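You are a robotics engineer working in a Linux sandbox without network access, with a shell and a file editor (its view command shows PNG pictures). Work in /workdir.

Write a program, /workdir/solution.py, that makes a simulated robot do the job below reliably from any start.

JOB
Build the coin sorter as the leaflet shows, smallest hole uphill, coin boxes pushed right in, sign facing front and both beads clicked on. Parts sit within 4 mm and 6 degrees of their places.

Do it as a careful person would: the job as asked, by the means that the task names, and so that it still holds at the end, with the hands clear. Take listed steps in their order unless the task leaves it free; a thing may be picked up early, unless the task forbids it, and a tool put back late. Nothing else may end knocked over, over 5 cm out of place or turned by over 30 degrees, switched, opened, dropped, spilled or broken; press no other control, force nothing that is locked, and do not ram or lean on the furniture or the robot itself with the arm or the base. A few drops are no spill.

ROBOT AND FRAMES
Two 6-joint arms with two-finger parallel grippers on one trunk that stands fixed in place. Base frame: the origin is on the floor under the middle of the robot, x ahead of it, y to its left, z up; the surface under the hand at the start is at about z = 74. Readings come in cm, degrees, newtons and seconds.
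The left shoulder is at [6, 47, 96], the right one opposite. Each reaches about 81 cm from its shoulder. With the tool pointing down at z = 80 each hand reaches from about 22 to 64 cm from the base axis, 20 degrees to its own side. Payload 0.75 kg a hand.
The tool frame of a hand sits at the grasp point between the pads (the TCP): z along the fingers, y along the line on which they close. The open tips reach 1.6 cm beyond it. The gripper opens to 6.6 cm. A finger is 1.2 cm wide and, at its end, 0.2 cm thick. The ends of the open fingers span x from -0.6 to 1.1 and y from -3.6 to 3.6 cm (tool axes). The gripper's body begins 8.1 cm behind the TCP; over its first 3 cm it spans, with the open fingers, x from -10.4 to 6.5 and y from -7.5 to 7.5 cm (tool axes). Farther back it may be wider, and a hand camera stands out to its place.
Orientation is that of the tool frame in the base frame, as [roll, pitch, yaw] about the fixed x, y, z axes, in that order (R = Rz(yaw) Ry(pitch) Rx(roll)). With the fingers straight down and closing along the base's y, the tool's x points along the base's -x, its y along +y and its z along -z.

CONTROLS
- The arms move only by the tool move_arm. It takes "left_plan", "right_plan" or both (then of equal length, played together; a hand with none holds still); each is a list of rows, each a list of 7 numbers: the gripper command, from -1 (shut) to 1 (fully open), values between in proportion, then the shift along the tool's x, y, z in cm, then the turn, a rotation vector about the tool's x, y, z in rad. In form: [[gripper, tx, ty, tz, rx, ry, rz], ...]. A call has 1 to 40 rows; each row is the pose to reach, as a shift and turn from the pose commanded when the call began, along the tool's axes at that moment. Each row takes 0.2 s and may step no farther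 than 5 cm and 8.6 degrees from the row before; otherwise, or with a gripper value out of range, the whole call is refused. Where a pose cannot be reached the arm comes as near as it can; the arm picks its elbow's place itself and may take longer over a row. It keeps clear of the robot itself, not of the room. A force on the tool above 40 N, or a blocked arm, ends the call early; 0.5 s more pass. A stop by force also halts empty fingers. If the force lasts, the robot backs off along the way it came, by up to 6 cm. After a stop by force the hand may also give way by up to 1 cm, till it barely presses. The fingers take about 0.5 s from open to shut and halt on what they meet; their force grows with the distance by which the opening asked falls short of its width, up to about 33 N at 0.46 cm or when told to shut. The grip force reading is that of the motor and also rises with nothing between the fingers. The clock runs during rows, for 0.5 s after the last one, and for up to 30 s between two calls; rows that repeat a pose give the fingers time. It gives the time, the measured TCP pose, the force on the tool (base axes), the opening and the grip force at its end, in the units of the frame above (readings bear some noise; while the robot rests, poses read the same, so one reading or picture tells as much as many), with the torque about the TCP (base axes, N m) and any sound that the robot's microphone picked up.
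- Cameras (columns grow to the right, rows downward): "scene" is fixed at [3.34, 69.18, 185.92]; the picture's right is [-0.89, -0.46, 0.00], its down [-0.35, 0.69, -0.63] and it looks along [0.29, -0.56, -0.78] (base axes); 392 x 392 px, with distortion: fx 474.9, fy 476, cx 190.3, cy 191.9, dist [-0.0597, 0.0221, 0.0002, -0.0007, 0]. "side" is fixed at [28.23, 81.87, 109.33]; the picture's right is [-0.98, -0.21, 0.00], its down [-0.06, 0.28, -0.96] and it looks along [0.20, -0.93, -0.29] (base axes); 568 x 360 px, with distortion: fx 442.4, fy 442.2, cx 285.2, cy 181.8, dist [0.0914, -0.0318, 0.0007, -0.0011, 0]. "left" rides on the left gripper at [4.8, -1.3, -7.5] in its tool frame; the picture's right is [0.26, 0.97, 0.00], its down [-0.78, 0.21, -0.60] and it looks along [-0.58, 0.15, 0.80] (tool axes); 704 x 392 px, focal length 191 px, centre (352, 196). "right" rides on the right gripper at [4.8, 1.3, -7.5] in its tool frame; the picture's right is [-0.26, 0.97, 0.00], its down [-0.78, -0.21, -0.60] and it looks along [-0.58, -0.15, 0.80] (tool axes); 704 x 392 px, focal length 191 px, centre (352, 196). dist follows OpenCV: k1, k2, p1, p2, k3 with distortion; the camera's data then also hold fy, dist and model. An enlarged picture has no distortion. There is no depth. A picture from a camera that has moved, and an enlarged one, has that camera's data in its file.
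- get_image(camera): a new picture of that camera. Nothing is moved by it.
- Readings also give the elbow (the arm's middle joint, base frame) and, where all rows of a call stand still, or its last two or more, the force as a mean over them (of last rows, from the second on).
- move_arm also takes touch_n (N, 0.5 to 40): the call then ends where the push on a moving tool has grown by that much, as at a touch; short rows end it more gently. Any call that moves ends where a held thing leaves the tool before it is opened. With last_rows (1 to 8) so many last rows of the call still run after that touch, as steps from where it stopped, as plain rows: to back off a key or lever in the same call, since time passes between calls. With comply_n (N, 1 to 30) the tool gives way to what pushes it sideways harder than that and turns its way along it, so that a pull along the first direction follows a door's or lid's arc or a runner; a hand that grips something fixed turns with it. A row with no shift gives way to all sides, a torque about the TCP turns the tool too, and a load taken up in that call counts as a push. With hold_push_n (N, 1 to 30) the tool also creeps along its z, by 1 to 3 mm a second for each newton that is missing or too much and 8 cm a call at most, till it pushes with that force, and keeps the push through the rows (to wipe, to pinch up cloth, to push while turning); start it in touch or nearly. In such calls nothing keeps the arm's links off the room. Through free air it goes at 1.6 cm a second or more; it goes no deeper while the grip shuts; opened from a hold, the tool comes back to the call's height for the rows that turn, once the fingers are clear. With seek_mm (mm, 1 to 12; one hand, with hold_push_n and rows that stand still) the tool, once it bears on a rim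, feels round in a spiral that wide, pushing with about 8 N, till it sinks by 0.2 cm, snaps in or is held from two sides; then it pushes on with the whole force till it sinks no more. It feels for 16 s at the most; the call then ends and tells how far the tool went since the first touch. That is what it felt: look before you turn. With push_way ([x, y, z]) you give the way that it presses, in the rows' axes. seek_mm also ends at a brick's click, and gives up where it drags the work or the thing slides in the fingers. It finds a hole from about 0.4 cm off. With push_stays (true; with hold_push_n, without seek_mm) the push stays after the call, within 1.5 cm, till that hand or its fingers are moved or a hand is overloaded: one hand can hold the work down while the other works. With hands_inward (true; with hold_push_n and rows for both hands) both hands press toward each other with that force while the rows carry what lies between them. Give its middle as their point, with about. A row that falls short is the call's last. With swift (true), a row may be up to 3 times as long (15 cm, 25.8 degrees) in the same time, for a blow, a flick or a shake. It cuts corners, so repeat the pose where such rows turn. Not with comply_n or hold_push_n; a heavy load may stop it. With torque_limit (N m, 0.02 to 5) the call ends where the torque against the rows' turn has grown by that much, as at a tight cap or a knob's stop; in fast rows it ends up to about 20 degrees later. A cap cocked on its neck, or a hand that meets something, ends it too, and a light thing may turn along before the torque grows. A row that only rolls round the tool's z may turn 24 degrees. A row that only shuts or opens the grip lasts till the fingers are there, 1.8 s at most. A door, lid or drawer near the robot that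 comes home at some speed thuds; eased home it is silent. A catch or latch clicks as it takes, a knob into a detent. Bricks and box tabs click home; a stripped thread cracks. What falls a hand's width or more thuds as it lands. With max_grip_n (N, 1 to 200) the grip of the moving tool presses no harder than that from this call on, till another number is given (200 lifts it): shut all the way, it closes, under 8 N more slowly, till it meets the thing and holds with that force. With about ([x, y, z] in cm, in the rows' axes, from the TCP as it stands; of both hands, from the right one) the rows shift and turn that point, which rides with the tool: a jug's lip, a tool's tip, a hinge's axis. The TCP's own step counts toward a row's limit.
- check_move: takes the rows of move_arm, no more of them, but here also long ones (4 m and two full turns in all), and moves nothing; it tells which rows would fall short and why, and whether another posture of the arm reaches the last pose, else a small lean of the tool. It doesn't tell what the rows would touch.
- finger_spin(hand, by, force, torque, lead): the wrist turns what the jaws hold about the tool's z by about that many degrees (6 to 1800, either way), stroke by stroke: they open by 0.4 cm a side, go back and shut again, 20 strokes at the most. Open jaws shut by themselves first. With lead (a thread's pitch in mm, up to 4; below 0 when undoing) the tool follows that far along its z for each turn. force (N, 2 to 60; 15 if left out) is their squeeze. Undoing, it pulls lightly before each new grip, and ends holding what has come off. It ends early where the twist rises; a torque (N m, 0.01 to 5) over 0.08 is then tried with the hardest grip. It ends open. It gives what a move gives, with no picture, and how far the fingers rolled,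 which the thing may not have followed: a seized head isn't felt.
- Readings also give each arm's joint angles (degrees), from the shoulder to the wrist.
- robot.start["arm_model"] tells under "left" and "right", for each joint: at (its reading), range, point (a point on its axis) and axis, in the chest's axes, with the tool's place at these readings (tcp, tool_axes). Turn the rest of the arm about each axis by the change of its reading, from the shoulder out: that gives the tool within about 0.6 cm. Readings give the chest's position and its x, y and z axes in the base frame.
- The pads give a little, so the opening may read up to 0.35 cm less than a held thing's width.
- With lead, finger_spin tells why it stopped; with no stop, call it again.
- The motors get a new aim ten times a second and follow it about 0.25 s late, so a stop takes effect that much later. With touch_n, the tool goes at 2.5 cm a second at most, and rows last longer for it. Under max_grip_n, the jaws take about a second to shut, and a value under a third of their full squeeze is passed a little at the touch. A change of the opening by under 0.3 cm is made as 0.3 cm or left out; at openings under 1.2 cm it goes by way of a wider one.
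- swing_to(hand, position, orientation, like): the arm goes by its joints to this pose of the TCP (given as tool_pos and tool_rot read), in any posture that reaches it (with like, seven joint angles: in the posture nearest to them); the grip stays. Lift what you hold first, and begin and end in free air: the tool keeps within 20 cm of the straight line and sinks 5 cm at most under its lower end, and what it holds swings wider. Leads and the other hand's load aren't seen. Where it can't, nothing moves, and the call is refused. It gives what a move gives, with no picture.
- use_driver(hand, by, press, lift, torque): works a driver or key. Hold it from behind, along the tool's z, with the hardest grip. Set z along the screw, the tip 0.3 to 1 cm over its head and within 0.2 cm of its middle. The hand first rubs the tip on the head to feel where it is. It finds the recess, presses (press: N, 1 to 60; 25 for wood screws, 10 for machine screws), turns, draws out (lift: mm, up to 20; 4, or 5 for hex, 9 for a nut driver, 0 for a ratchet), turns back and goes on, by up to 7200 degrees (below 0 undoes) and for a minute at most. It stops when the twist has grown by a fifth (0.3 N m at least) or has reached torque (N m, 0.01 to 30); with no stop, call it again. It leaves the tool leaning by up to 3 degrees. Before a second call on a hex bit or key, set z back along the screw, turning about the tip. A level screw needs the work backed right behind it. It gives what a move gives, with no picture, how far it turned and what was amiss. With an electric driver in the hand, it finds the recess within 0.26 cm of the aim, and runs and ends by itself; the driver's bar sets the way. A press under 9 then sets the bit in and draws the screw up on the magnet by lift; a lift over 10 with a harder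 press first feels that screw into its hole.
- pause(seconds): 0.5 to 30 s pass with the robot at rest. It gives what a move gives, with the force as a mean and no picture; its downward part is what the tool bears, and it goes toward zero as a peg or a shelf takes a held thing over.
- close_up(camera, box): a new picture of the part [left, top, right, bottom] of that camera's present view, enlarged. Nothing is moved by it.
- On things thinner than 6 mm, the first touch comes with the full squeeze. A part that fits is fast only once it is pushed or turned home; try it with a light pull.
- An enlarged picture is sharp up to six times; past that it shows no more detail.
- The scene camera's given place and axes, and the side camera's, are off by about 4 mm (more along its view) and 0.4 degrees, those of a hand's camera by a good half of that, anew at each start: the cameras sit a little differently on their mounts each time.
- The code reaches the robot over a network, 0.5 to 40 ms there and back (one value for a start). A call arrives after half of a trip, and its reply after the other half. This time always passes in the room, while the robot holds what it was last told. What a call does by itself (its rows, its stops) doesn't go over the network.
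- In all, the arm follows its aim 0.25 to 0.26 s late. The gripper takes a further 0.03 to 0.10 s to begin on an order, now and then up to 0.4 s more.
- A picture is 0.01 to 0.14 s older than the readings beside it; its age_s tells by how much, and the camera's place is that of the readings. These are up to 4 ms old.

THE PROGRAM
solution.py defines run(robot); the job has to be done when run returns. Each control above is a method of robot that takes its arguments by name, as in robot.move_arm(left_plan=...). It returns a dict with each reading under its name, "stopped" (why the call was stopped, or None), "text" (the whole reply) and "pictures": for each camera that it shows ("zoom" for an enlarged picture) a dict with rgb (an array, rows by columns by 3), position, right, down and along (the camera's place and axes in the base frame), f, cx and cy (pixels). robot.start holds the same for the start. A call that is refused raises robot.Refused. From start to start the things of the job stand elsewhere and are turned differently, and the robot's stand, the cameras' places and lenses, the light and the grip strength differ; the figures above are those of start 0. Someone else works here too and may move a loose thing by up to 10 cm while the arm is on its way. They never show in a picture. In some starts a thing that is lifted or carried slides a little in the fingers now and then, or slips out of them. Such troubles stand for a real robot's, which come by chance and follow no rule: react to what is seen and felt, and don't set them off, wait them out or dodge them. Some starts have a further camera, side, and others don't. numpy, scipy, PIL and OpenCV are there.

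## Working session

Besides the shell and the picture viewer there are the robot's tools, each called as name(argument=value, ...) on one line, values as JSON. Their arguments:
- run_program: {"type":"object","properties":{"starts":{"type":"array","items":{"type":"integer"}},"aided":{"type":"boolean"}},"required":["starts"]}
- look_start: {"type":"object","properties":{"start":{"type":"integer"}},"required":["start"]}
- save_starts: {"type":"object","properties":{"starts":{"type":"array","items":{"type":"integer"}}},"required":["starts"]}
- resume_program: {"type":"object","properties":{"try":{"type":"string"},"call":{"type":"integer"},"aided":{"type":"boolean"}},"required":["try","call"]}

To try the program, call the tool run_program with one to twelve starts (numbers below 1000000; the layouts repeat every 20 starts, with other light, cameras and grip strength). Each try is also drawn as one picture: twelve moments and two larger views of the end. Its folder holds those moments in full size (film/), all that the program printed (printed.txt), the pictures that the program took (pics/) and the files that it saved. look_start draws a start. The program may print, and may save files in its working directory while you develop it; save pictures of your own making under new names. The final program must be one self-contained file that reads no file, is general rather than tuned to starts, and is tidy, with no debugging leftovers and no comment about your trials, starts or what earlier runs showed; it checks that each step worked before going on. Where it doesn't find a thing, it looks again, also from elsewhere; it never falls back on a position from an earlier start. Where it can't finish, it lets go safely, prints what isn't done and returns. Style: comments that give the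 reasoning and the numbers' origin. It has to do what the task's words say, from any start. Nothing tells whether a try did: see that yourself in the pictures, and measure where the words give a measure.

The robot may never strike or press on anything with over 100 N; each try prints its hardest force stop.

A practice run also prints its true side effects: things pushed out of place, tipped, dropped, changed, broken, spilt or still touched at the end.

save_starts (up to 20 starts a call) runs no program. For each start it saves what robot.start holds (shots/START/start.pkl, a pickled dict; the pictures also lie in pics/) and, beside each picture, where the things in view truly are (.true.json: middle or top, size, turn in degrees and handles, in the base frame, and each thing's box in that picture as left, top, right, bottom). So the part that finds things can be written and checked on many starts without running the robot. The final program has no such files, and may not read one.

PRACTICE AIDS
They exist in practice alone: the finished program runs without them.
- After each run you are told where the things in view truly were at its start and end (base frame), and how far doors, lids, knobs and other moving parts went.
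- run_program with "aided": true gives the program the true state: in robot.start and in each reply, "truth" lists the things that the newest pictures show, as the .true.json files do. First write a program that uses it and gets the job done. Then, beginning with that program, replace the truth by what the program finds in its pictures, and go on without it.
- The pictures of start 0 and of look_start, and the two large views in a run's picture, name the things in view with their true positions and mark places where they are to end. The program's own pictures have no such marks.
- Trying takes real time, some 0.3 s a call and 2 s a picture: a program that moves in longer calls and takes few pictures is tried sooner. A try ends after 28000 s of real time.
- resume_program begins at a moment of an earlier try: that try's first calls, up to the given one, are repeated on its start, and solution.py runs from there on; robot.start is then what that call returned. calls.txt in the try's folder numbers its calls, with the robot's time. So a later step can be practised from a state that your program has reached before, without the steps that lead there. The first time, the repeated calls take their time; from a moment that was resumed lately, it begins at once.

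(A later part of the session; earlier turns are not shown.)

```bash
cd /workdir; cat src/40_chain.py src/45_arm.py
```

```text
# --------------------------------------------------------------------------------------
# The arms.
# --------------------------------------------------------------------------------------


class Chain:
    """The geometry of one arm, from robot.start["arm_model"]. Joint angles are in rad."""

    def __init__(self, model, chest):
        self.live = np.flatnonzero(norm(model["axis"], axis=1) > 0.5)
        axes = np.array(model["axis"])[self.live] @ chest[:3, :3].T
        self.axes = axes / norm(axes, axis=1, keepdims=True)
        self.points = apply(chest, np.array(model["point"])[self.live])
        self.at = np.array(model["at"])[self.live] * DEG
        self.range = np.array(model["range"])[self.live] * DEG
        self.tool = chest @ pose(model["tcp"], Rotation.from_matrix(np.array(model["tool_axes"]).T).as_matrix())
        self.shoulder, elbow, wrist = self.points[[1, 2, 4]]
        self.length = norm(elbow - self.shoulder) + norm(wrist - elbow)
        self.hand_length = norm(self.tool[:3, 3] - wrist)

    def forward(self, q):
        """The tool's pose, its twist (base axes, about the TCP) for a turn of each joint, and the joints' places."""
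        R, p, axes, points = np.eye(3), np.zeros(3), np.empty((6, 3)), np.empty((6, 3))
        for k in range(6):
            axes[k], points[k] = R @ self.axes[k], R @ self.points[k] + p
            R = R @ cv2.Rodrigues(self.axes[k] * (q[k] - self.at[k]))[0]
            p = points[k] - R @ self.points[k]
        T = pose(p, R) @ self.tool
        return T, np.r_[np.cross(axes, T[:3, 3] - points).T, axes.T], points

    def solve(self, T, q):
        """The joint angles near q that give the tool pose T, or None."""
        scale = np.array([1, 1, 1, 20, 20, 20])
        for _ in range(25):
            here, J, _ = self.forward(q)
            gap, J = difference(T, here) * scale, J * scale[:, None]
            if norm(gap) < 2e-3:
                return q
            step = np.linalg.solve(J.T @ J + 0.01 * np.eye(6), J.T @ gap)
            q = q + step * min(1, 0.4 / norm(step))
        return None

    def posture(self, T):
        """The joint angles for T with the elbow up and the wrist bent downward, as at the start, or None."""
        q = np.array([40, 20, 90, 0, 60, 40]) * DEG
        begin = self.forward(q)[0]
        for share in (0.35, 0.7, 1):
            q = self.solve(nudged(begin, share * difference(T, begin)), q)
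            if q is None:
                return None
        if q[4] < 0:
            q = q * [1, 1, 1, 1, -1, 1] + [0, 0, 0, np.pi, 0, np.pi]
        return (q + np.pi) % (2 * np.pi) - np.pi

    def easy(self, q):
        """Whether q is well within the ranges and away from a straight wrist, where the arm would thrash."""
        return (q is not None and np.all(q > self.range[:, 0] + 5 * DEG) and np.all(q < self.range[:, 1] - 5 * DEG)
                and q[4] > 15 * DEG)

    def stretch(self, T):
        """How far the wrist is from the shoulder at tool pose T."""
        return norm(T[:3, 3] - self.hand_length * T[:3, 2] - self.shoulder)
class Trouble(Exception):
    """A step did not go as meant; it may be tried again."""


DOWN = turn("y", 180)                 # fingers straight down, closing along y
PINCH = np.array([0.35, 0, 0.9])      # the middle of the patch on which the tapered fingers bear, in tool axes
OPENING = 6.6
STRETCH = 59.4                        # farthest wrist from the shoulder that is planned; the arm ends at 60.6

# From slow sweeps of each joint: how far it trails its command by friction, and its stiffness in N cm per rad.
FRICTION = np.array([0.14, 0.85, 0.38, 0.16, 0.18, 0.15]) * DEG
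STIFFNESS = np.array([5.0, 2.1, 5.5, 2.5, 2.5, 0.5]) * 100 / DEG
# How far the joints may truly lie from their readings; together this makes the 2 to 6 degrees that are stated.
JOINT_DOUBT = np.array([0.7, 0.8, 0.8, 2.0, 2.5, 2.0]) * DEG


def grip_pose(point, lean, yaw=0.0):
    """The tool pose that pinches a point. At yaw 0 it closes along y and points down and, by lean, along +x."""
    return shift(*point) @ turn("z", yaw) @ turn("y", -lean) @ DOWN @ shift(*-PINCH)


def axes_pose(position, *axes):
    return pose(position, Rotation.from_matrix(np.array(axes).T).as_matrix())


class Arm:
    """One arm. It keeps apart the pose that is commanded, the one that is read, and the true one (self.hand)."""

    def __init__(self, robot, name, sounds):
        self.robot, self.name, self.sounds, self.other = robot, name, sounds, None
        self.held = self.plan = None   # the part in the fingers, and where it is going
        self.side = 1 if name == "left" else -1
        start = robot.start
        self.chain = Chain(start["arm_model"][name], axes_pose(start["chest position"], *start["chest axes"]))
        self.hand = Frame(name + " hand", shape=hand_shape(-1.3 * self.side))
        self.fingers = [Frame("finger", self.hand, shape=finger_shape(side)) for side in (-1, 1)]
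        self.pads = Frame("pads", self.hand, shift(*PINCH))   # what is held hangs on this frame
        self.links = [Frame("link", shape=plain_block((-3.5, 3.5), (-3.5, 3.5), (-3, 33))) for _ in range(2)]
        self.sightings, self.weights = [], None
        self.read(start)
        picture = start["pictures"][name]
        camera = axes_pose(picture["position"], picture["right"], picture["down"], picture["along"])
        self.camera = Frame("camera", self.hand, inv(self.reading) @ camera)
        self.wide = View(picture["rgb"], picture["f"], picture["cx"], picture["cy"], self.camera)
        self.grip, self.trail, self.heading = 1.0, np.zeros(6), np.zeros(6)
        self.forget_aim()

    # ---- where the hand truly is

    def read(self, reply):
        turned = Rotation.from_euler("xyz", reply[self.name + "_tool_rot"], degrees=True)
        self.reading = pose(reply[self.name + "_tool_pos"], turned.as_matrix())
        # The joint readings are rounded to 0.1 degree, a millimetre at the hand; the tool's pose is finer.
        coarse = np.array(reply[self.name + "_joint angles"])[self.chain.live] * DEG
        fine = self.chain.solve(self.reading, coarse)
        self.q = coarse if fine is None else fine
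        self.opening = reply[self.name + "_grip_width"]
        self.hand.put(nudged(self.reading, self.error(self.q)))
        for finger, side in zip(self.fingers, (-1, 1)):
            finger.local = shift(y=side * self.opening / 2)
        joints = self.chain.forward(self.q)[2][[1, 2, 4]]
        for link, a, b in zip(self.links, joints, joints[1:]):
            link.put(pose(a, Rotation.align_vectors([b - a], [[0, 0, 1]])[0].as_matrix()))

    def kinship(self, q, J):
        """How the hand's error at posture q goes together with that at each sighting (a Gaussian process)."""
        postures, jacobians = (np.array([s[k] for s in self.sightings]) for k in (0, 1))
        alike = np.exp(-np.sum((postures - q) ** 2, 1) / (2 * 0.6 ** 2))[:, None, None]
        joints = J * JOINT_DOUBT ** 2 @ jacobians.transpose(0, 2, 1)
        return np.hstack((0.75 + 0.25 * alike) * joints + alike * np.diag(slack(0.3, 0.4) ** 2))

    def error(self, q):
        """The twist from the read to the true pose at posture q, as the sightings so far suggest."""
        return self.kinship(q, self.chain.forward(q)[1]) @ self.weights if self.sightings else np.zeros(6)

    def sighted(self):
        """Takes the hand's pose, just fitted to a picture, as true. The newest sighting is met exactly."""
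        self.sightings = [s for s in self.sightings if norm(s[0] - self.q) > 8 * DEG][-30:]
        self.sightings.append((self.q, self.chain.forward(self.q)[1], difference(self.hand.world(), self.reading)))
        noise = np.r_[np.tile(slack(0.15, 0.25), len(self.sightings) - 1), slack(0.005, 0.01)]
        K = np.vstack([self.kinship(q, J) for q, J, _ in self.sightings]) + np.diag(noise ** 2)
        self.weights = np.linalg.solve(K, np.concatenate([s[2] for s in self.sightings]))

    def strangeness(self):
        """From 0 at a posture that was sighted to 1 at one that is 30 degrees or more from all of them."""
        return min([norm(s[0] - self.q) / (30 * DEG) for s in self.sightings] + [1])

    def true_pose(self, q):
        return nudged(self.chain.forward(q)[0], self.error(q))

    def joints_for(self, T, near=None):
        """The joint readings at which the hand is truly at T, or None."""
        q = self.chain.posture(T) if near is None else near
        for _ in range(2):
            q = None if q is None else self.chain.solve(nudged(T, -self.error(q)), q)
        return q

    # ---- moving

    def friction_and_sag(self, q):
        """The shoulder's friction and sag grow with the hand's distance from it (measured at 30 and 52 cm)."""
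        beyond = norm((self.chain.forward(q)[0][:3, 3] - self.chain.shoulder)[:2]) - 30
        shoulder = np.array([0, DEG, 0, 0, 0, 0])
        return FRICTION + 0.014 * beyond * shoulder, -(0.5 + 0.02 * beyond) * shoulder

    def forget_aim(self):
        """At the start and after a stop, the commanded pose is only known to be one that holds the arm here."""
        self.aim_q = self.q + self.friction_and_sag(self.q)[1]
        self.aim, self.trail = self.chain.forward(self.aim_q)[0], np.zeros(6)

    def send(self, poses, **options):
        """Plays commanded poses as rows, with further rows between them where a step would be too long."""
        steps, last = [], self.aim
        for T in poses:
            gap = difference(T, last)
            count = int(max(norm(gap[:3]) / 4.5, norm(gap[3:]) / (7.5 * DEG))) + 1
            steps += [nudged(last, gap * k / count) for k in range(1, count + 1)]
            last = T
        for first in range(0, len(steps), 20):   # 20 rows turn by 150 degrees at most, so their vectors stay unique
            rows = [[self.grip, *to_twist(inv(self.aim) @ T).tolist()] for T in steps[first:first + 20]]
            try:
                reply = self.robot.move_arm(**{self.name + "_plan": rows}, **options)
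            except self.robot.Refused as refusal:
                raise Trouble(f"a move was refused: {refusal}") from refusal
            self.aim = steps[first:first + 20][-1]
            self.read(reply)
            self.other.read(reply)
            self.sounds.update(sound for sound in ("snap", "click") if sound in reply["text"])
            if reply["stopped"]:
                self.forget_aim()
                raise Trouble(f"the {self.name} arm was stopped: {reply['stopped']}")

    def follow(self, path, learn=0.0):
        """Goes through joint readings, each joint being led by its friction in the way that it is to move.

        learn: how much of the miss at the end is put down to the command; only for moves through free air.
        """
        poses, reached = [], self.q
        for n, q in enumerate(path):
            friction, sag = self.friction_and_sag(q)
            moves = np.abs(q - reached) > 0.04 * DEG
            self.heading = np.where(moves, np.sign(q - reached), 0.6 * np.sign(self.heading))
            lead = sag + self.trail + friction * self.heading
            if n == 0:   # the friction is taken up before anything is to move
                poses.append(self.chain.forward(reached + lead)[0])
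            reached = np.where(moves, q, reached)
            self.aim_q = q + lead
            poses.append(self.chain.forward(self.aim_q)[0])
        self.send(poses + poses[-1:])
        miss = path[-1] - self.q
        self.trail = self.trail + learn * np.where((np.abs(self.heading) == 1) | (np.abs(miss) > 0.1 * DEG), miss, 0)

    def press(self, T, force):
        """Bears on something at the true pose T with a force (N, base axes).

        The joints are springs of unlike stiffness, so a command that is merely too deep would also push sideways.
        Each joint is instead wound up by just its share of the force.
        """
        q = self.line(T, 5)[-1]
        friction, sag = self.friction_and_sag(q)
        wound = self.chain.forward(q)[1][:3].T @ force / STIFFNESS
        aim = q + sag + self.trail + wound + np.clip(3 * wound, -friction, friction)
        poses = [self.chain.forward(self.aim_q + share * (aim - self.aim_q))[0] for share in (0.33, 0.67, 1, 1)]
        self.aim_q = aim
        self.send(poses)

    def line(self, T, step, start=None):
        """Joint readings along the straight line from the hand's true pose to T."""
        start, q, path = self.hand.world() if start is None else start, self.q, []
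        gap = difference(T, start)
        count = int(max(norm(gap[:3]), norm(gap[3:]) * 25) / step) + 1
        for k in range(1, count + 1):
            q = self.joints_for(nudged(start, gap * k / count), q)
            if q is None:
                raise Trouble(f"the {self.name} arm cannot reach")
            path.append(q)
        return path

    def move(self, T, step=1.0, **how):
        self.follow(self.line(T, step), **how)

    def miss(self, T, point):
        """How far a point (tool axes) lies from where the hand's pose T would put it, along the base axes."""
        return apply(self.hand.world(), point) - apply(T, point)

    def settle(self, T, point, within, axes=np.eye(3), tries=8):
        """Brings a point (tool axes) to where the pose T puts it, within so much along each of the axes' columns.

        A move lands with a scatter of about half a millimetre, so it is repeated until one lands well.
        """
        for _ in range(tries):
            if (np.all(np.abs(self.miss(T, point) @ axes) < within)
                    and norm(difference(T, self.hand.world())[3:]) < 0.6 * DEG):
                return
            self.move(T, learn=0.45)

    def set_opening(self, width, **options):
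        self.grip = float(np.clip(2 * width / OPENING - 1, -1, 1))
        self.send([self.aim] * 2, **options)

    def shut(self, squeeze):
        self.set_opening(0, max_grip_n=squeeze)
        for _ in range(4):   # under a limit the fingers shut slowly
            before = self.opening
            self.send([self.aim])
            if abs(self.opening - before) < 0.03:
                break

    # ---- looking

    def picture(self, points=None, margin=0.0):
        """A picture from the hand's camera: the whole, or enlarged round some points with a margin in cm."""
        size = np.array([self.wide.width, self.wide.height])
        if points is not None:
            seen = apply(inv(self.camera.world()), points)
            pixels, rim = self.wide.project(seen), margin * self.wide.f / np.maximum(seen[:, 2:], 3)
            low, high = np.clip((pixels - rim).min(0), 0, size), np.clip((pixels + rim).max(0), 0, size)
            share = max(np.max((high - low) / size), 1 / 6)   # there is no more detail past six times
        if points is None or share > 0.8:
            picture = self.robot.get_image(camera=self.name)["pictures"][self.name]
        else:
            corner = np.clip((low + high - share * size) / 2, 0, size - share * size)
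            box = np.r_[corner, corner + share * size].astype(int).tolist()
            picture = self.robot.close_up(camera=self.name, box=box)["pictures"]["zoom"]
        return View(picture["rgb"], picture["f"], picture["cx"], picture["cy"], self.camera)

    def find_camera(self):
        """The camera sits some millimetres off its stated place; the outline of the fingers tells how.

        At a single opening, a finger's inner edge can pass for its outline, so three are fitted together.
        """
        sights = []
        for width in (1.6, 4.0, OPENING):
            self.set_opening(width)
            fingers = [Frame("finger", self.hand, finger.local, finger.shape) for finger in self.fingers]
            sights.append((self.picture(), fingers, fingers))
        stated = self.camera.local.copy()
        fit = Fit(sights, {self.camera: slack(0.25, 0.25)}).search([self.camera], keep=6)
        dbg("camera", tw(difference(self.camera.local, stated)), fit.agreement())
        if fit.agreement()[0] < 0.7:
            self.camera.local = stated
        return fit.agreement()[0] >= 0.7
```

```bash
cd /workdir; cat src/10_geom.py; cat dev/feas2.py; cat exp/hooks.py exp/e5.py; cat dev/b.sh dev/final.py
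```

```text
import colorsys
import itertools
from contextlib import suppress
from dataclasses import dataclass, replace

import cv2
import numpy as np
from scipy.spatial import ConvexHull
from scipy.spatial.transform import Rotation

# --------------------------------------------------------------------------------------
# Poses. All lengths are cm; a pose is a 4 x 4 matrix; a twist is (shift, rotation vector).
# --------------------------------------------------------------------------------------

DEG = np.pi / 180
inv = np.linalg.inv
norm = np.linalg.norm


def pose(p=(0, 0, 0), R=None):
    T = np.eye(4)
    T[:3, 3] = p
    if R is not None:
        T[:3, :3] = R
    return T


def shift(x=0.0, y=0.0, z=0.0):
    return pose((x, y, z))


def turn(axis, degrees):
    return from_twist(np.r_[0, 0, 0, np.eye(3)["xyz".index(axis)] * degrees * DEG])


def from_twist(t):
    return pose(t[:3], cv2.Rodrigues(np.array(t[3:], float))[0])


def to_twist(T):
    return np.r_[T[:3, 3], Rotation.from_matrix(T[:3, :3]).as_rotvec()]


def apply(T, points):
    return np.asarray(points, float) @ T[:3, :3].T + T[:3, 3]


def difference(A, B):
    """The shift and turn, both along the outer axes, that take pose B to pose A."""
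    return np.r_[A[:3, 3] - B[:3, 3], Rotation.from_matrix(A[:3, :3] @ B[:3, :3].T).as_rotvec()]


def nudged(T, t):
    """Pose T shifted and turned about its own origin, along the outer axes."""
    return pose(T[:3, 3] + t[:3], from_twist(t)[:3, :3] @ T[:3, :3])


def yaw_of(T):
    return np.arctan2(T[1, 0], T[0, 0]) / DEG


# --------------------------------------------------------------------------------------
# Shapes: flat-faced solids whose edges are looked for in the pictures.
# --------------------------------------------------------------------------------------


class Shape:
    """A solid made of prisms and turned bodies. Each face has a material; each edge knows its two faces."""

    def __init__(self):
        self.points, self.faces, self.edge_list, self.bounds = [], [], [], []

    def _add_points(self, points):
        first = len(self.points)
        self.points.extend(points)
        return list(range(first, len(self.points)))

    def _add_bounds(self, index):
        points = np.array(self.points)[index]
        self.bounds.append((points.min(0), points.max(0)))

    def _add_face(self, loops, material):
        self.faces.append((loops, material))
        return len(self.faces) - 1

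    def prism(self, outline, axis, low, high, cap, side, holes=(), inner="dark", seen=True):
        """An outline pulled along an axis; its coordinates are (y, z), (z, x) or (x, y) for axis x, y or z."""
        k = "xyz".index(axis)
        rings = []
        for n, loop in enumerate([outline, *holes]):
            loop = np.array(loop, float)
            area = np.sum(loop[:, 0] * np.roll(loop[:, 1], -1) - loop[:, 1] * np.roll(loop[:, 0], -1))
            if (area > 0) != (n == 0):
                loop = loop[::-1]
            ends = [self._add_points(np.roll(np.c_[np.full(len(loop), w), loop], k, axis=1)) for w in (low, high)]
            rings.append((loop, *ends))
        return self._join(rings, cap, side, inner, seen)

    def loft(self, lower, upper, material):
        """The solid between two level outlines of (x, y, z) points, anticlockwise. Only its outline is looked for."""
        rings = [(np.array(lower)[:, :2], self._add_points(lower), self._add_points(upper))]
        self._join(rings, material, material, None, True)
        self.edge_list = [(*edge[:4], False) for edge in self.edge_list]
        return self

    def _join(self, rings, cap, side, inner, seen):
        self._add_bounds(rings[0][1] + rings[0][2])
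        bottom = self._add_face([ring[1][::-1] for ring in rings], cap)
        top = self._add_face([ring[2] for ring in rings], cap)
        for n, (loop, lo, hi) in enumerate(rings):
            m = len(loop)
            walls = [self._add_face([[lo[i], lo[(i + 1) % m], hi[(i + 1) % m], hi[i]]], inner if n else side)
                     for i in range(m)]
            if not seen:
                continue
            for i in range(m):
                j = (i + 1) % m
                self.edge_list.append((hi[i], hi[j], top, walls[i], True))
                self.edge_list.append((lo[j], lo[i], bottom, walls[i], True))
                a, b = loop[i] - loop[i - 1], loop[j] - loop[i]
                if n == 0:
                    self.edge_list.append((lo[i], hi[i], walls[i - 1], walls[i], a @ b < 0.7 * norm(a) * norm(b)))
        return self

    def block(self, x, y, z, cap, side=None, **more):
        return self.prism(rectangle(x, y), "z", z[0], z[1], cap, side or cap, **more)

    def turned(self, profile, material, sides=20):
        """A body of revolution about z from (radius, height) pairs, bottom first. Only its outline is looked for."""
        rings = [self._add_points(np.c_[circle(0, 0, r, sides), np.full(sides, z)]) for r, z in profile]
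        bands = [[self._add_face([rings[0][::-1]], material)] * sides]
        for lo, hi in zip(rings, rings[1:]):
            self._add_bounds(lo + hi)
            bands.append([self._add_face([[lo[i], lo[(i + 1) % sides], hi[(i + 1) % sides], hi[i]]], material)
                          for i in range(sides)])
        bands.append([self._add_face([rings[-1]], material)] * sides)
        for n, ring in enumerate(rings):
            for i in range(sides):
                self.edge_list.append((ring[(i + 1) % sides], ring[i], bands[n][i], bands[n + 1][i], False))
                if n + 1 < len(rings):
                    self.edge_list.append((ring[i], rings[n + 1][i], bands[n + 1][i - 1], bands[n + 1][i], False))
        return self

    def hull(self, points, material):
        """The convex hull of points. It hides what lies behind it; its edges are not looked for."""
        index, hull = self._add_points(points), ConvexHull(points)
        self._add_bounds(index)
        for corners, plane in zip(hull.simplices, hull.equations):
            a, b, c = hull.points[corners]
            outward = np.cross(b - a, c - a) @ plane[:3] > 0
            self._add_face([[index[i] for i in (corners if outward else corners[::-1])]], material)
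        return self

    def done(self):
        self.points = np.array(self.points)
        edges = np.array(self.edge_list, int).reshape(-1, 5)
        self.edge_ends, self.edge_faces, self.edge_sharp = edges[:, :2], edges[:, 2:4], edges[:, 4] > 0
        normals = []
        for loops, _ in self.faces:
            p = self.points[loops[0]]
            n = np.cross(p, np.roll(p, -1, axis=0)).sum(0)
            normals.append(n / max(norm(n), 1e-9))
        self.normals = np.array(normals)
        self.anchors = np.array([self.points[loops[0][0]] for loops, _ in self.faces])
        self.bounds = np.array(self.bounds)
        self.middle = (self.points.min(0) + self.points.max(0)) / 2
        # The skin stands for the solid when it is moved among others: points along its edges, about 0.8 cm apart.
        skin = np.concatenate([np.linspace(a, b, int(norm(a - b) / 0.8) + 2) for loops, _ in self.faces
                               for a, b in zip(self.points[loops[0]], np.roll(self.points[loops[0]], 1, 0))])
        self.skin = skin[np.unique(np.rint(skin / 0.5), axis=0, return_index=True)[1]]
        return self


def rectangle(u, v):
    return [(u[0], v[0]), (u[1], v[0]), (u[1], v[1]), (u[0], v[1])]


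def circle(u, v, radius, sides=20):
    a = np.arange(sides) * 2 * np.pi / sides
    return np.c_[u + radius * np.cos(a), v + radius * np.sin(a)]


def around(middle, size):
    return middle - size / 2, middle + size / 2
import sys; exec(open('/workdir/dev/lib.py').read())
class R:
    Refused=Exception
    def __init__(s,n): s.start=pickle.load(open('/workdir/shots/%d/start.pkl'%n,'rb'))
def truth(n):
    T=[]
    for f in sorted(glob.glob('/workdir/shots/%d/**/*.true.json'%n,recursive=True)):
        for t in json.load(open(f))['things']:
            if not any(u['name']==t['name'] and u['centre']==t['centre'] for u in T): T.append(t)
    return T
def world(n):
    W=Worker(R(n)); T=truth(n)
    ribs=np.array([t['centre'] for t in T if t['name']=='upright rib']); wall=[t for t in T if t['name']=='stop wall'][0]
    W.left_tray.local=shift(ribs[:,0].mean()-11,ribs[:,1].mean(),TABLE)
    W.right_tray.local=shift(wall['centre'][0],wall['centre'][1],TABLE)@turn('z',wall['yaw']+90)
    W.board.local=shift(W.left_tray.local[0,3]+3.5,W.left_tray.local[1,3]-29.7,TABLE+BOARD)
    return W
def dry(W):
    out=[]; total=0
    for p in W.parts:
        for leg in range(3):
            if same_place(p.spot,p.home): break
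            try: pl=W.next_leg(p)
            except Trouble: out.append('!'+p.name); total+=100; p.parent,p.local,p.spot=p.home.support,p.home.local,p.home; break
            total+=pl.cost; p.parent,p.local,p.spot=pl.target.support,pl.target.local.copy(),pl.target
            if pl.cost>8: out.append('%s:%.0f'%(p.name.replace(' ',''),pl.cost))
    return total,out
if __name__=='__main__':
    if len(sys.argv)==1:
        for n in range(20):
            W=world(n); print(n,W.left_tray.local[:2,3],W.right_tray.local[:2,3],round(yaw_of(W.right_tray.local)),W.left.chain.shoulder,W.right.chain.shoulder,len(truth(n)))
    else:
        for n in map(int,sys.argv[1].split(',')):
            for x,dy in eval(sys.argv[2]):
                W=world(n); W.board.local[0,3]=x; W.board.local[1,3]+=dy; t=time.time(); c,o=dry(W); print(n,W.board.local[:2,3],round(c),' '.join(o),'(%.0fs)'%(time.time()-t),flush=True)
import pickle,time,os
np.set_printoptions(precision=2,suppress=True,linewidth=200)
import builtins
LOG=open('log.txt','w',buffering=1)
def print(*a):
    builtins.print(*a,file=LOG)
    if not(isinstance(a[0],str) and a[0][:2] in('  ','--')) and 'DBG' not in a[-1:].__repr__(): builtins.print(*a)
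def overlay(view,drawn,counted,text=''):
    view.render(drawn); im=view.rgb.copy()
    for fr in counted:
        e=view.edge_points(fr,6)
        if not len(e.points): continue
        px=view.pixel_of(apply(fr.world(),e.points)); pl,q=view.edge_candidates(e,3)
        hit=np.max(q*np.exp(-.5*((pl-np.sum(px*e.normal,1)[:,None])/1.2)**2),1)
        for p,h in zip(px,hit): cv2.circle(im,tuple(np.rint(p*16).astype(int)),14,(0,255,0) if h>.3 else (255,0,255),-1,cv2.LINE_AA,4)
    im=im[::-1,::-1].copy(); cv2.putText(im,text,(4,16),0,.55,(0,0,0),3); cv2.putText(im,text,(4,16),0,.55,(255,255,0)); return im
COUNT=[0]; PICKEY={}
def tw(t): return np.array2string(np.array(t)*[1,1,1,1/DEG,1/DEG,1/DEG],precision=2,suppress_small=True,max_line_width=200).replace('  ',' ')
def _report(self,what,fit):
    d=fit.departure().reshape(-1,6)
    print('  #%d %s %.2f/%d'%(COUNT[0],what,*fit.agreement()),*['%s%s'%(f.name[:7],tw(t)) for f,t in zip(fit.free,d) if not(what.startswith(('work','check','inspect')) and isinstance(f,Part) and f.name not in what or f.name=='stand-in')],*['%s %.2f/%d'%(f.name,*fit.agreement([f])) for f in dict.fromkeys(k[1] for k in fit.support) if isinstance(f,Part) and (f in fit.free and not (what.startswith(('work','check')) and f.name not in what) or f.parent in fit.free and f.parent.name=='pads')])
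    for k,s in enumerate(fit.sights): cv2.imwrite('o%03d_%d.jpg'%(COUNT[0],k),overlay(*s,'#%d %s %.2f'%(COUNT[0],what,fit.agreement()[0]))[...,::-1],[1,85])
    if not what.startswith('bearing'): pickle.dump(dict(what=what,views=[(PICKEY.get(id(v.rgb)),v.camera.world(),[(f.name,f.world()) for f in d],[f.name for f in c]) for v,d,c in fit.sights]),open('fit%03d.pkl'%COUNT[0],'wb'))
    COUNT[0]+=1
Scene.report=_report
def dbg(*a): builtins.print(*a,file=LOG)
class Counting:
    def __init__(s,robot,n=0): s.__dict__.update(r=robot,n=n,start=robot.start,Refused=robot.Refused,last=None)
    def __getattr__(s,name):
        f=getattr(s.r,name)
        def call(**k):
            s.__dict__['n']+=1; rep=f(**k); s.__dict__['last']=rep if 'clock' in rep else s.last
            for pic in rep.get('pictures',{}).values(): PICKEY[id(pic['rgb'])]=int(pic['rgb'][::7,::7].astype(int).sum())
            if 'heard' in rep['text'] or 'sound' in rep['text'] or 'click' in rep['text'] or rep.get('stopped'): print('   TEXT',s.n,[l for l in rep['text'].split('\n') if not l.startswith(('left','right','chest','clock','stops'))])
            return rep
        return call
def state_of(S):
    fr=S.things()+[f for a in S.arms for f in (a.hand,a.pads,a.camera)]
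    return dict(frames=[(fr.index(f.parent) if f.parent else None,f.local.tolist()) for f in fr],
      arms=[dict(sightings=[[x.tolist() for x in s] for s in a.sightings],weights=a.weights.tolist(),aim=a.aim.tolist(),aim_q=a.aim_q.tolist(),trail=a.trail.tolist(),heading=a.heading.tolist(),grip=a.grip,held=S.parts.index(a.held) if a.held else None) for a in S.arms],n=S.left.robot.n,count=COUNT[0],spots=[(fr.index(p.spot.support),p.spot.local.tolist(),p.spot.engage,p.spot.way,p.spot.aside) for p in S.parts],)
def checkpoint(S):
    import json; n=S.left.robot.n; json.dump(state_of(S),open('state%04d.json'%n,'w')); print('-- checkpoint',n,'clock %.0f cpu %.0f'%(S.left.robot.last['clock'],time.process_time()))
def restore(cls,robot):
    st=STATE; R=Counting(robot,st['n']); now=robot.start
    first=dict(START0); first['pictures']={k:dict(v,rgb=np.zeros((392,704,3),'u1')) for k,v in first['pictures'].items()}; R.__dict__['start']=first
    S=cls(R); fr=S.things()+[f for a in S.arms for f in (a.hand,a.pads,a.camera)]
    for f,(p,l) in zip(fr,st['frames']): f.parent=None if p is None else fr[p]; f.local=np.array(l)
    for a,d in zip(S.arms,st['arms']):
        a.sightings=[tuple(np.array(x) for x in s) for s in d['sightings']]; a.grip=d['grip']; a.held=None if d['held'] is None else S.parts[d['held']]
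        for k in ('weights','aim','aim_q','trail','heading'): setattr(a,k,np.array(d[k]))
        a.read(now)
    for p,(i,l,e,w,*a) in zip(S.parts,st['spots']): p.spot=Spot(fr[i],np.array(l),e,w,*a); p.done=same_place(p.spot,p.home)
    COUNT[0]=st['count']; R.__dict__['last']=now; return S
def begin(cls,robot):
    if 'STATE' in globals(): return restore(cls,robot),True
    import json
    keep={k:v for k,v in robot.start.items() if k not in('pictures','text','truth')}
    keep['pictures']={k:{a:b for a,b in v.items() if a!='rgb'} for k,v in robot.start['pictures'].items() if k in('left','right')}
    json.dump(keep,open('start.json','w'),default=lambda x:np.asarray(x).tolist())
    return cls(Counting(robot)),False
_follow=Arm.follow
MOVES=open('moves.txt','w',buffering=1)
def follow(self,path,learn=0.0):
    q0,trail,h0=self.q,self.trail,self.heading
    _follow(self,path,learn)
    MOVES.write(repr([self.name,self.robot.n,learn,self.held.name if self.held else '',len(path)]+[np.round(x,4).tolist() for x in (q0/DEG,path[-1]/DEG,self.q/DEG,self.aim_q/DEG,h0,self.heading,trail/DEG,self.friction_and_sag(path[-1])[0]/DEG,self.friction_and_sag(path[-1])[1]/DEG)])+'\n')
Arm.follow=follow
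def run(robot):
    S,resumed=begin(Worker,robot)
    try:
        try:
            if not resumed:
                S.survey(); checkpoint(S); S.lay_board(); checkpoint(S)
            S.assemble()
        except Trouble as e: print('TROUBLE',e)
        S.finish()
    except Exception:
        import traceback; t=traceback.format_exc(); dbg(t); print('TROUBLE crash',t.strip().split('\n')[-1])
#!/bin/bash
# b.sh EXP UPTO [RUNDIR CALL]
cd /workdir; echo "UPTO=$2" > exp/_st.py
if [ -n "$3" ]; then d=$(ls -d runs/$3*); python3 - $d $4 >> exp/_st.py <<'PY'
import sys,json,glob
d,n=sys.argv[1],int(sys.argv[2]); st=d.split('_')[1]
print('STATE=',repr(json.load(open(d+'/state%04d.json'%n)))); print('START0=',repr(json.load(open(sorted(glob.glob('runs/*_%s/start.json'%st))[-1]))))
PY
fi
python3 dev/build.py exp/hooks.py,exp/_st.py,exp/$1.py 85
# final.py: concatenates the sources without the development lines into solution.py
import glob,re,ast
head=open('/workdir/src/head.txt').read().strip('\n')
parts=[open(f).read().strip('\n') for f in sorted(glob.glob('/workdir/src/[0-9]*.py'))]
text=head+'\n'+'\n\n\n'.join(parts)+'\n'
text=''.join(l for l in text.splitlines(True) if not re.match(r'\s*(dbg\(|self\.report\(|checkpoint\()',l))
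ast.parse(text); assert not re.search(r'dbg|report|checkpoint|\btw\(',text)
open('/workdir/solution.py','w').write(text)
for n,l in enumerate(text.split('\n'),1):
    if len(l)>120: print('long',n,len(l),l.strip()[:70])
names=set(re.findall(r'^\s*(?:def|class) (\w+)',text,re.M))|set(re.findall(r'\b([A-Z][A-Z_]+)\b',text))|set(re.findall(r'self\.(\w+)',text))
print('used once:',[n for n in names if len(re.findall(r'\b%s\b'%n,text))<2], len(text.split('\n')),'lines')
```

```bash
cd /workdir; cat dev/ov.py; grep -n "sign" runs/038_start0/log.txt | cut -c1-150 | head -30; grep -n "ramp" runs/038_start0/log.txt | cut -c1-150 | head; head -30 runs/038_start16/log.txt | cut -c1-200
```

```text
import sys,glob,cv2,numpy as np
# ov.py cols scale pattern...   (pattern: RUN_START:n,n or a-b)
cols,sc=int(sys.argv[1]),float(sys.argv[2]); fs=[]
for a in sys.argv[3:]:
    run,sel=a.split(':'); r,_,st=run.partition('_')
    for d in sorted(glob.glob('/workdir/runs/%03d_start%s'%(int(r),st or '*'))):
        for t in sel.split(','):
            if t[0]=='f': fs+=sorted(glob.glob(d+'/film/*'))[int(t[1:]):][:1]; continue
            if t[0]=='p': fs+=glob.glob(d+'/pics/%03d_*.png'%int(t[1:])); continue
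            lo,_,hi=t.partition('-')
            for n in range(int(lo),int(hi or lo)+1): fs+=sorted(glob.glob(d+'/o%03d_*.jpg'%n))
ims=[cv2.imread(f) for f in fs]; ims=[cv2.resize(i[::-1,::-1] if '/pics/' in f and i.shape[1]==704 else i,None,fx=sc*392/i.shape[0],fy=sc*392/i.shape[0],interpolation=cv2.INTER_AREA if sc<1 else cv2.INTER_CUBIC) for i,f in zip(ims,fs)]
h,w=max(i.shape[0] for i in ims),max(i.shape[1] for i in ims); W=np.zeros((h*((len(ims)+cols-1)//cols),w*cols,3),'u1')
for k,i in enumerate(ims): W[h*(k//cols):h*(k//cols)+i.shape[0],w*(k%cols):w*(k%cols)+i.shape[1]]=i
cv2.imwrite('/workdir/pics/a.png',W); print(len(ims))
643:== sign right lean 50 [ 0.  -2.   2.8] to [ 6.9   0.   13.78]
645:  #389 locate sign 0.78/473 right h[-0.02 0.04 0.03 0.18 -0.02 0.06] sign[-0.01 0.03 0.04 0.16 0.18 -0.33] sign 0.90/184
647:  #391 locate sign 0.84/308 right h[ 0.01 0.01 0.01 0.06 -0.11 0.01] sign[-0.  -0.05 0.02 0.07 -0.27 -0.18] sign 0.92/140
653:  #394 search sign 0.78/1560 right h[ 0.17 0.17 -0.02 -0.17 -0.33 0.17] pads[0.26 0.  0.16 0.05 4.14 0.05] sign 0.77/1356
654:  #395 work sign 0.86/3189 right h[ 0.02 -0.02 0.05 -0.06 -0.06 0.13] pads[ 0.02 0.01 -0.01 0.18 0.21 -0.05] sign 0.81/1338
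657:  #398 search sign 0.76/1491 right h[ 0.16 -0.08 -0.03 -0.25 -0.4  0.38] pads[ 0.03 -0.03 0.02 -0.31 0.56 0.64] sign 0.75/1323
658:  #399 work sign 0.86/2991 right h[ 0.02 0.06 -0.01 0.13 -0.07 -0.07] pads[ 0.04 0.  -0.01 0.14 0.21 0.11] sign 0.84/1306
661:  #402 search sign 0.67/1516 right h[-0.21 -0.13 -0.02 -0.85 0.76 -0.3 ] pads[ 0.04 -0.04 -0.08 2.56 -0.72 -1.14] sign 0.66/1339
662:  #403 work sign 0.80/3232 right h[-0.11 0.04 -0.  0.11 0.31 -0.14] pads[-0.01 -0.05 -0.02 2.23 -0.21 -0.83] sign 0.67/1341
669:  #406 search sign 0.76/1556 right h[ 0.04 0.37 0.11 1.16 -0.34 -0.13] pads[-0.08 0.02 0.08 0.28 -2.78 -0.14] sign 0.75/1401
670:  #407 work sign 0.85/3292 right h[ 0.08 -0.14 0.02 -0.42 -0.23 0.14] pads[ 0.02 -0.02 -0.02 -0.29 -0.16 0.44] sign 0.78/1410
675:  #410 work sign 0.87/3369 right h[-0.02 -0.09 -0.02 -0.18 0.11 0.14] pads[-0.07 0.01 0.02 -0.35 0.3  0.17] sign 0.82/1382
679:  #413 work sign 0.84/3345 right h[ 0.03 0.09 -0.03 0.25 -0.17 0.01] pads[ 0.03 -0.01 0.01 -0.25 0.34 0.36] sign 0.74/1373
684:  #416 work sign 0.86/3528 right h[ 0.  -0.19 0.02 -0.24 0.18 0.16] pads[-0.05 -0.05 0.02 0.01 -0.41 -0.19] sign 0.81/1378
689:  #419 work sign 0.86/3915 right h[-0.13 0.23 -0.13 0.58 0.45 -0.38] pads[-0.12 0.02 0.06 -0.52 -0.52 0.06] sign 0.81/1456
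694:  #422 search sign 0.80/1625 right h[ 0.12 0.03 0.02 -0.01 -0.52 0.16] pads[ 0.08 0.04 -0.02 -0.3  0.95 -0.03] sign 0.79/1360
695:  #423 work sign 0.86/4225 right h[ 0.03 -0.05 0.05 -0.21 -0.06 0.1 ] pads[ 0.02 -0.05 -0.  -0.56 -0.08 -0.04] sign 0.82/1359
701:  #428 check sign 0.83/5169 right h[-0.08 -0.04 -0.07 -0.05 0.37 0.05] sign[ 0.1  0.02 0.07 -0.03 0.7 -0.49] sign 0.77/1775
789:  #481 inspect 0.85/1150 left ha[ 0.03 -0.07 -0.  -0.13 -0.06 -0.02] rib 5 0.73/49 rib 4 0.79/56 rib 3 0.77/62 rib 2 0.79/73 rib 1 0.91/93 back ra
791:  #483 inspect 0.89/1119 right h[-0.01 -0.  0.01 0.01 0.03 0.01] rib 5 0.81/56 rib 4 0.87/60 rib 3 0.86/62 rib 2 0.88/67 rib 1 0.96/48 back rail 0
220:== ramp right lean 25 [0.   0.9  0.45] to [0.   1.78 9.09]
222:  #132 locate ramp 0.92/535 right h[ 0.02 0.03 -0.03 -0.03 -0.03 -0.06] ramp[-0.03 -0.01 -0.  0.11 -0.3  0.01] ramp 0.93/185
224:  #134 locate ramp 0.89/338 right h[ 0.  -0.05 0.08 0.13 0.1 -0.04] ramp[ 0.04 -0.01 -0.04 -0.73 0.52 0.11] ramp 0.92/138
229:  #136 search ramp 0.85/791 right h[-0.15 -0.04 0.08 0.03 -0.12 0.31] pads[ 0.01 -0.03 0.03 0.89 0.29 -0.42] ramp 0.87/540
230:  #137 work ramp 0.82/1703 right h[ 0.  -0.01 0.01 0.2  0.16 0.06] pads[-0.  -0.03 0.  0.75 0.03 -0.28] ramp 0.86/542
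232:  #139 work ramp 0.82/1862 right h[-0.02 0.03 -0.  -0.1 -0.12 -0.09] pads[-0.  -0.03 0.  0.81 0.01 -0.3 ] ramp 0.85/629
237:  #141 search ramp 0.82/983 right h[ 0.03 0.03 -0.01 0.15 0.07 0.07] pads[-0.01 -0.04 0.01 0.68 0.53 -0.09] ramp 0.84/637
238:  #142 work ramp 0.82/2001 right h[-0.01 -0.01 0.  -0.18 -0.05 0.04] pads[ 0.01 -0.03 -0.01 0.74 -0.06 -0.29] ramp 0.85/640
242:  #145 check ramp 0.84/2321 right h[-0.03 -0.03 -0.04 -0.26 0.17 -0.15] ramp[ 0.02 0.01 0.01 -0.12 -0.48 0.23] ramp 0.89/813
camera [-0.02 -0.11 0.01 -0.09 0.01 -0.04] (np.float64(0.9379731981874746), np.float64(297.0))
camera [-0.17 -0.03 -0.1  0.03 -0.04 0.2 ] (np.float64(0.9166212264371161), np.float64(326.0))
  #0 find right tray 0.82/604 right t[ 7.8  4.29 -0.  -0.  0.  0.8 ] right h[ 0.06 -0.07 -0.33 -1.93 -0.68 0.86]
  #1 find board 0.97/164 board[ 8.23 3.82 0.  -0.  0.  0.62] right h[ 0.18 -0.02 -0.03 -0.47 -0.17 0.32]
  #2 find board 0.91/215 board[ 0.03 0.05 -0.  -0.  0.  -0.05] left ha[-0.48 -0.57 -0.66 0.15 -0.45 0.48]
  #3 find left tray 0.75/559 left tr[ 7.6  3.82 -0.  0.  -0.  0.5 ] left ha[-0.  -0.12 -0.41 0.65 0.79 0.05]
-- checkpoint 25 clock 39 cpu 4
rehearsed [48.   -6.13] 107.55966467057131
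rehearsed [47.   -6.13] inf
rehearsed [48.5  -8.63] 101.35758392888239
  #4 bearing 0.97/387 right h[ 0.73 0.02 -0.22 -1.29 0.37 0.11] board[ 0.02 -0.  0.  -0.  0.  -0.01]
  #5 locate board 0.97/387 right h[ 0. -0. -0. -0. 0. -0.] board[ 0. 0. -0. -0. -0. -0.]
  #6 bearing 0.96/342 right h[ 0.06 -0.  -0.02 0.05 -0.02 0.1 ] board[ 0.  0.  0.  -0.  0.  0.01]
  #7 locate board 0.96/342 right h[ 0. 0. -0. 0. -0. 0.] board[ 0. -0. -0. 0. 0. 0.]
pinch miss [ 0.01 -0.04  0.1 ]
opening 2.16
  #8 board moved 0.89/427 board[-0.13 -0.1 -0.  0.  -0.  -1.29] right h[ 0.4 -0.05 -0.22 -0.33 0.04 0.36]
-- checkpoint 40 clock 94 cpu 48
== stop wall right lean 35 [0.  0.  3.4] to [5.05 0.   0.  ]
  #9 bearing 0.89/795 right h[ 0.39 0.28 -0.11 -0.23 0.15 -0.02] right t[ 0.01 0.01 0.  -0.  0.  -0. ]
  #10 locate stop wall 0.89/805 right h[ 0.  -0.01 -0.01 -0.04 -0.01 -0. ] stop wa[-0.02 0.  -0.  0.46 0.42 0.05] stop wall 0.88/133
  #11 bearing 0.89/699 right h[ 0.03 0.04 0.03 -0.11 -0.  0.11] right t[ 0.01 0.  0.  -0.  -0.  0.01]
  #12 locate stop wall 0.90/687 right h[-0.  0.01 0.  0.07 0.03 -0.01] stop wa[-0.  -0.  -0.  -0.5 -0.33 -0.09] stop wall 0.95/90
pinch miss [-0.07 -0.06 -0.03]
opening 0.48
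stations [array([-15.84,  16.68,  19.3 ]), array([ 0.86, 25.98, 18.17])]
  #13 bearing 0.98/422 left ha[ 0.48 -0.01 0.14 -0.09 -0.77 0.46] board[ 0.01 -0.01 0.  0.  0.  0. ]
  #14 search stop wall 0.91/499 right h[ 0.23 0.22 -0.06 0.2 -0.09 0.38] pads[ 0.1 -0.04 0.  0.01 -0.02 0.12] stop wall 0.85/291
  #15 work stop wall 0.95/931 right h[-0.  0.01 -0.  0.04 0.  -0.01] pads[-0.01 -0.03 -0.  0.01 0.05 0.07] stop wall 0.86/294
  #16 bearing 0.96/410 left ha[ 0.01 -0.  0.02 -0.01 -0.02 0.01] board[ 0.01 -0.  0.  0.  0.  0.01]
```

```bash
cd /workdir; python3 dev/ov.py 3 0.9 38_0:389,395,423,481,483,0,132 38_16:0,3
```

```text
21
```

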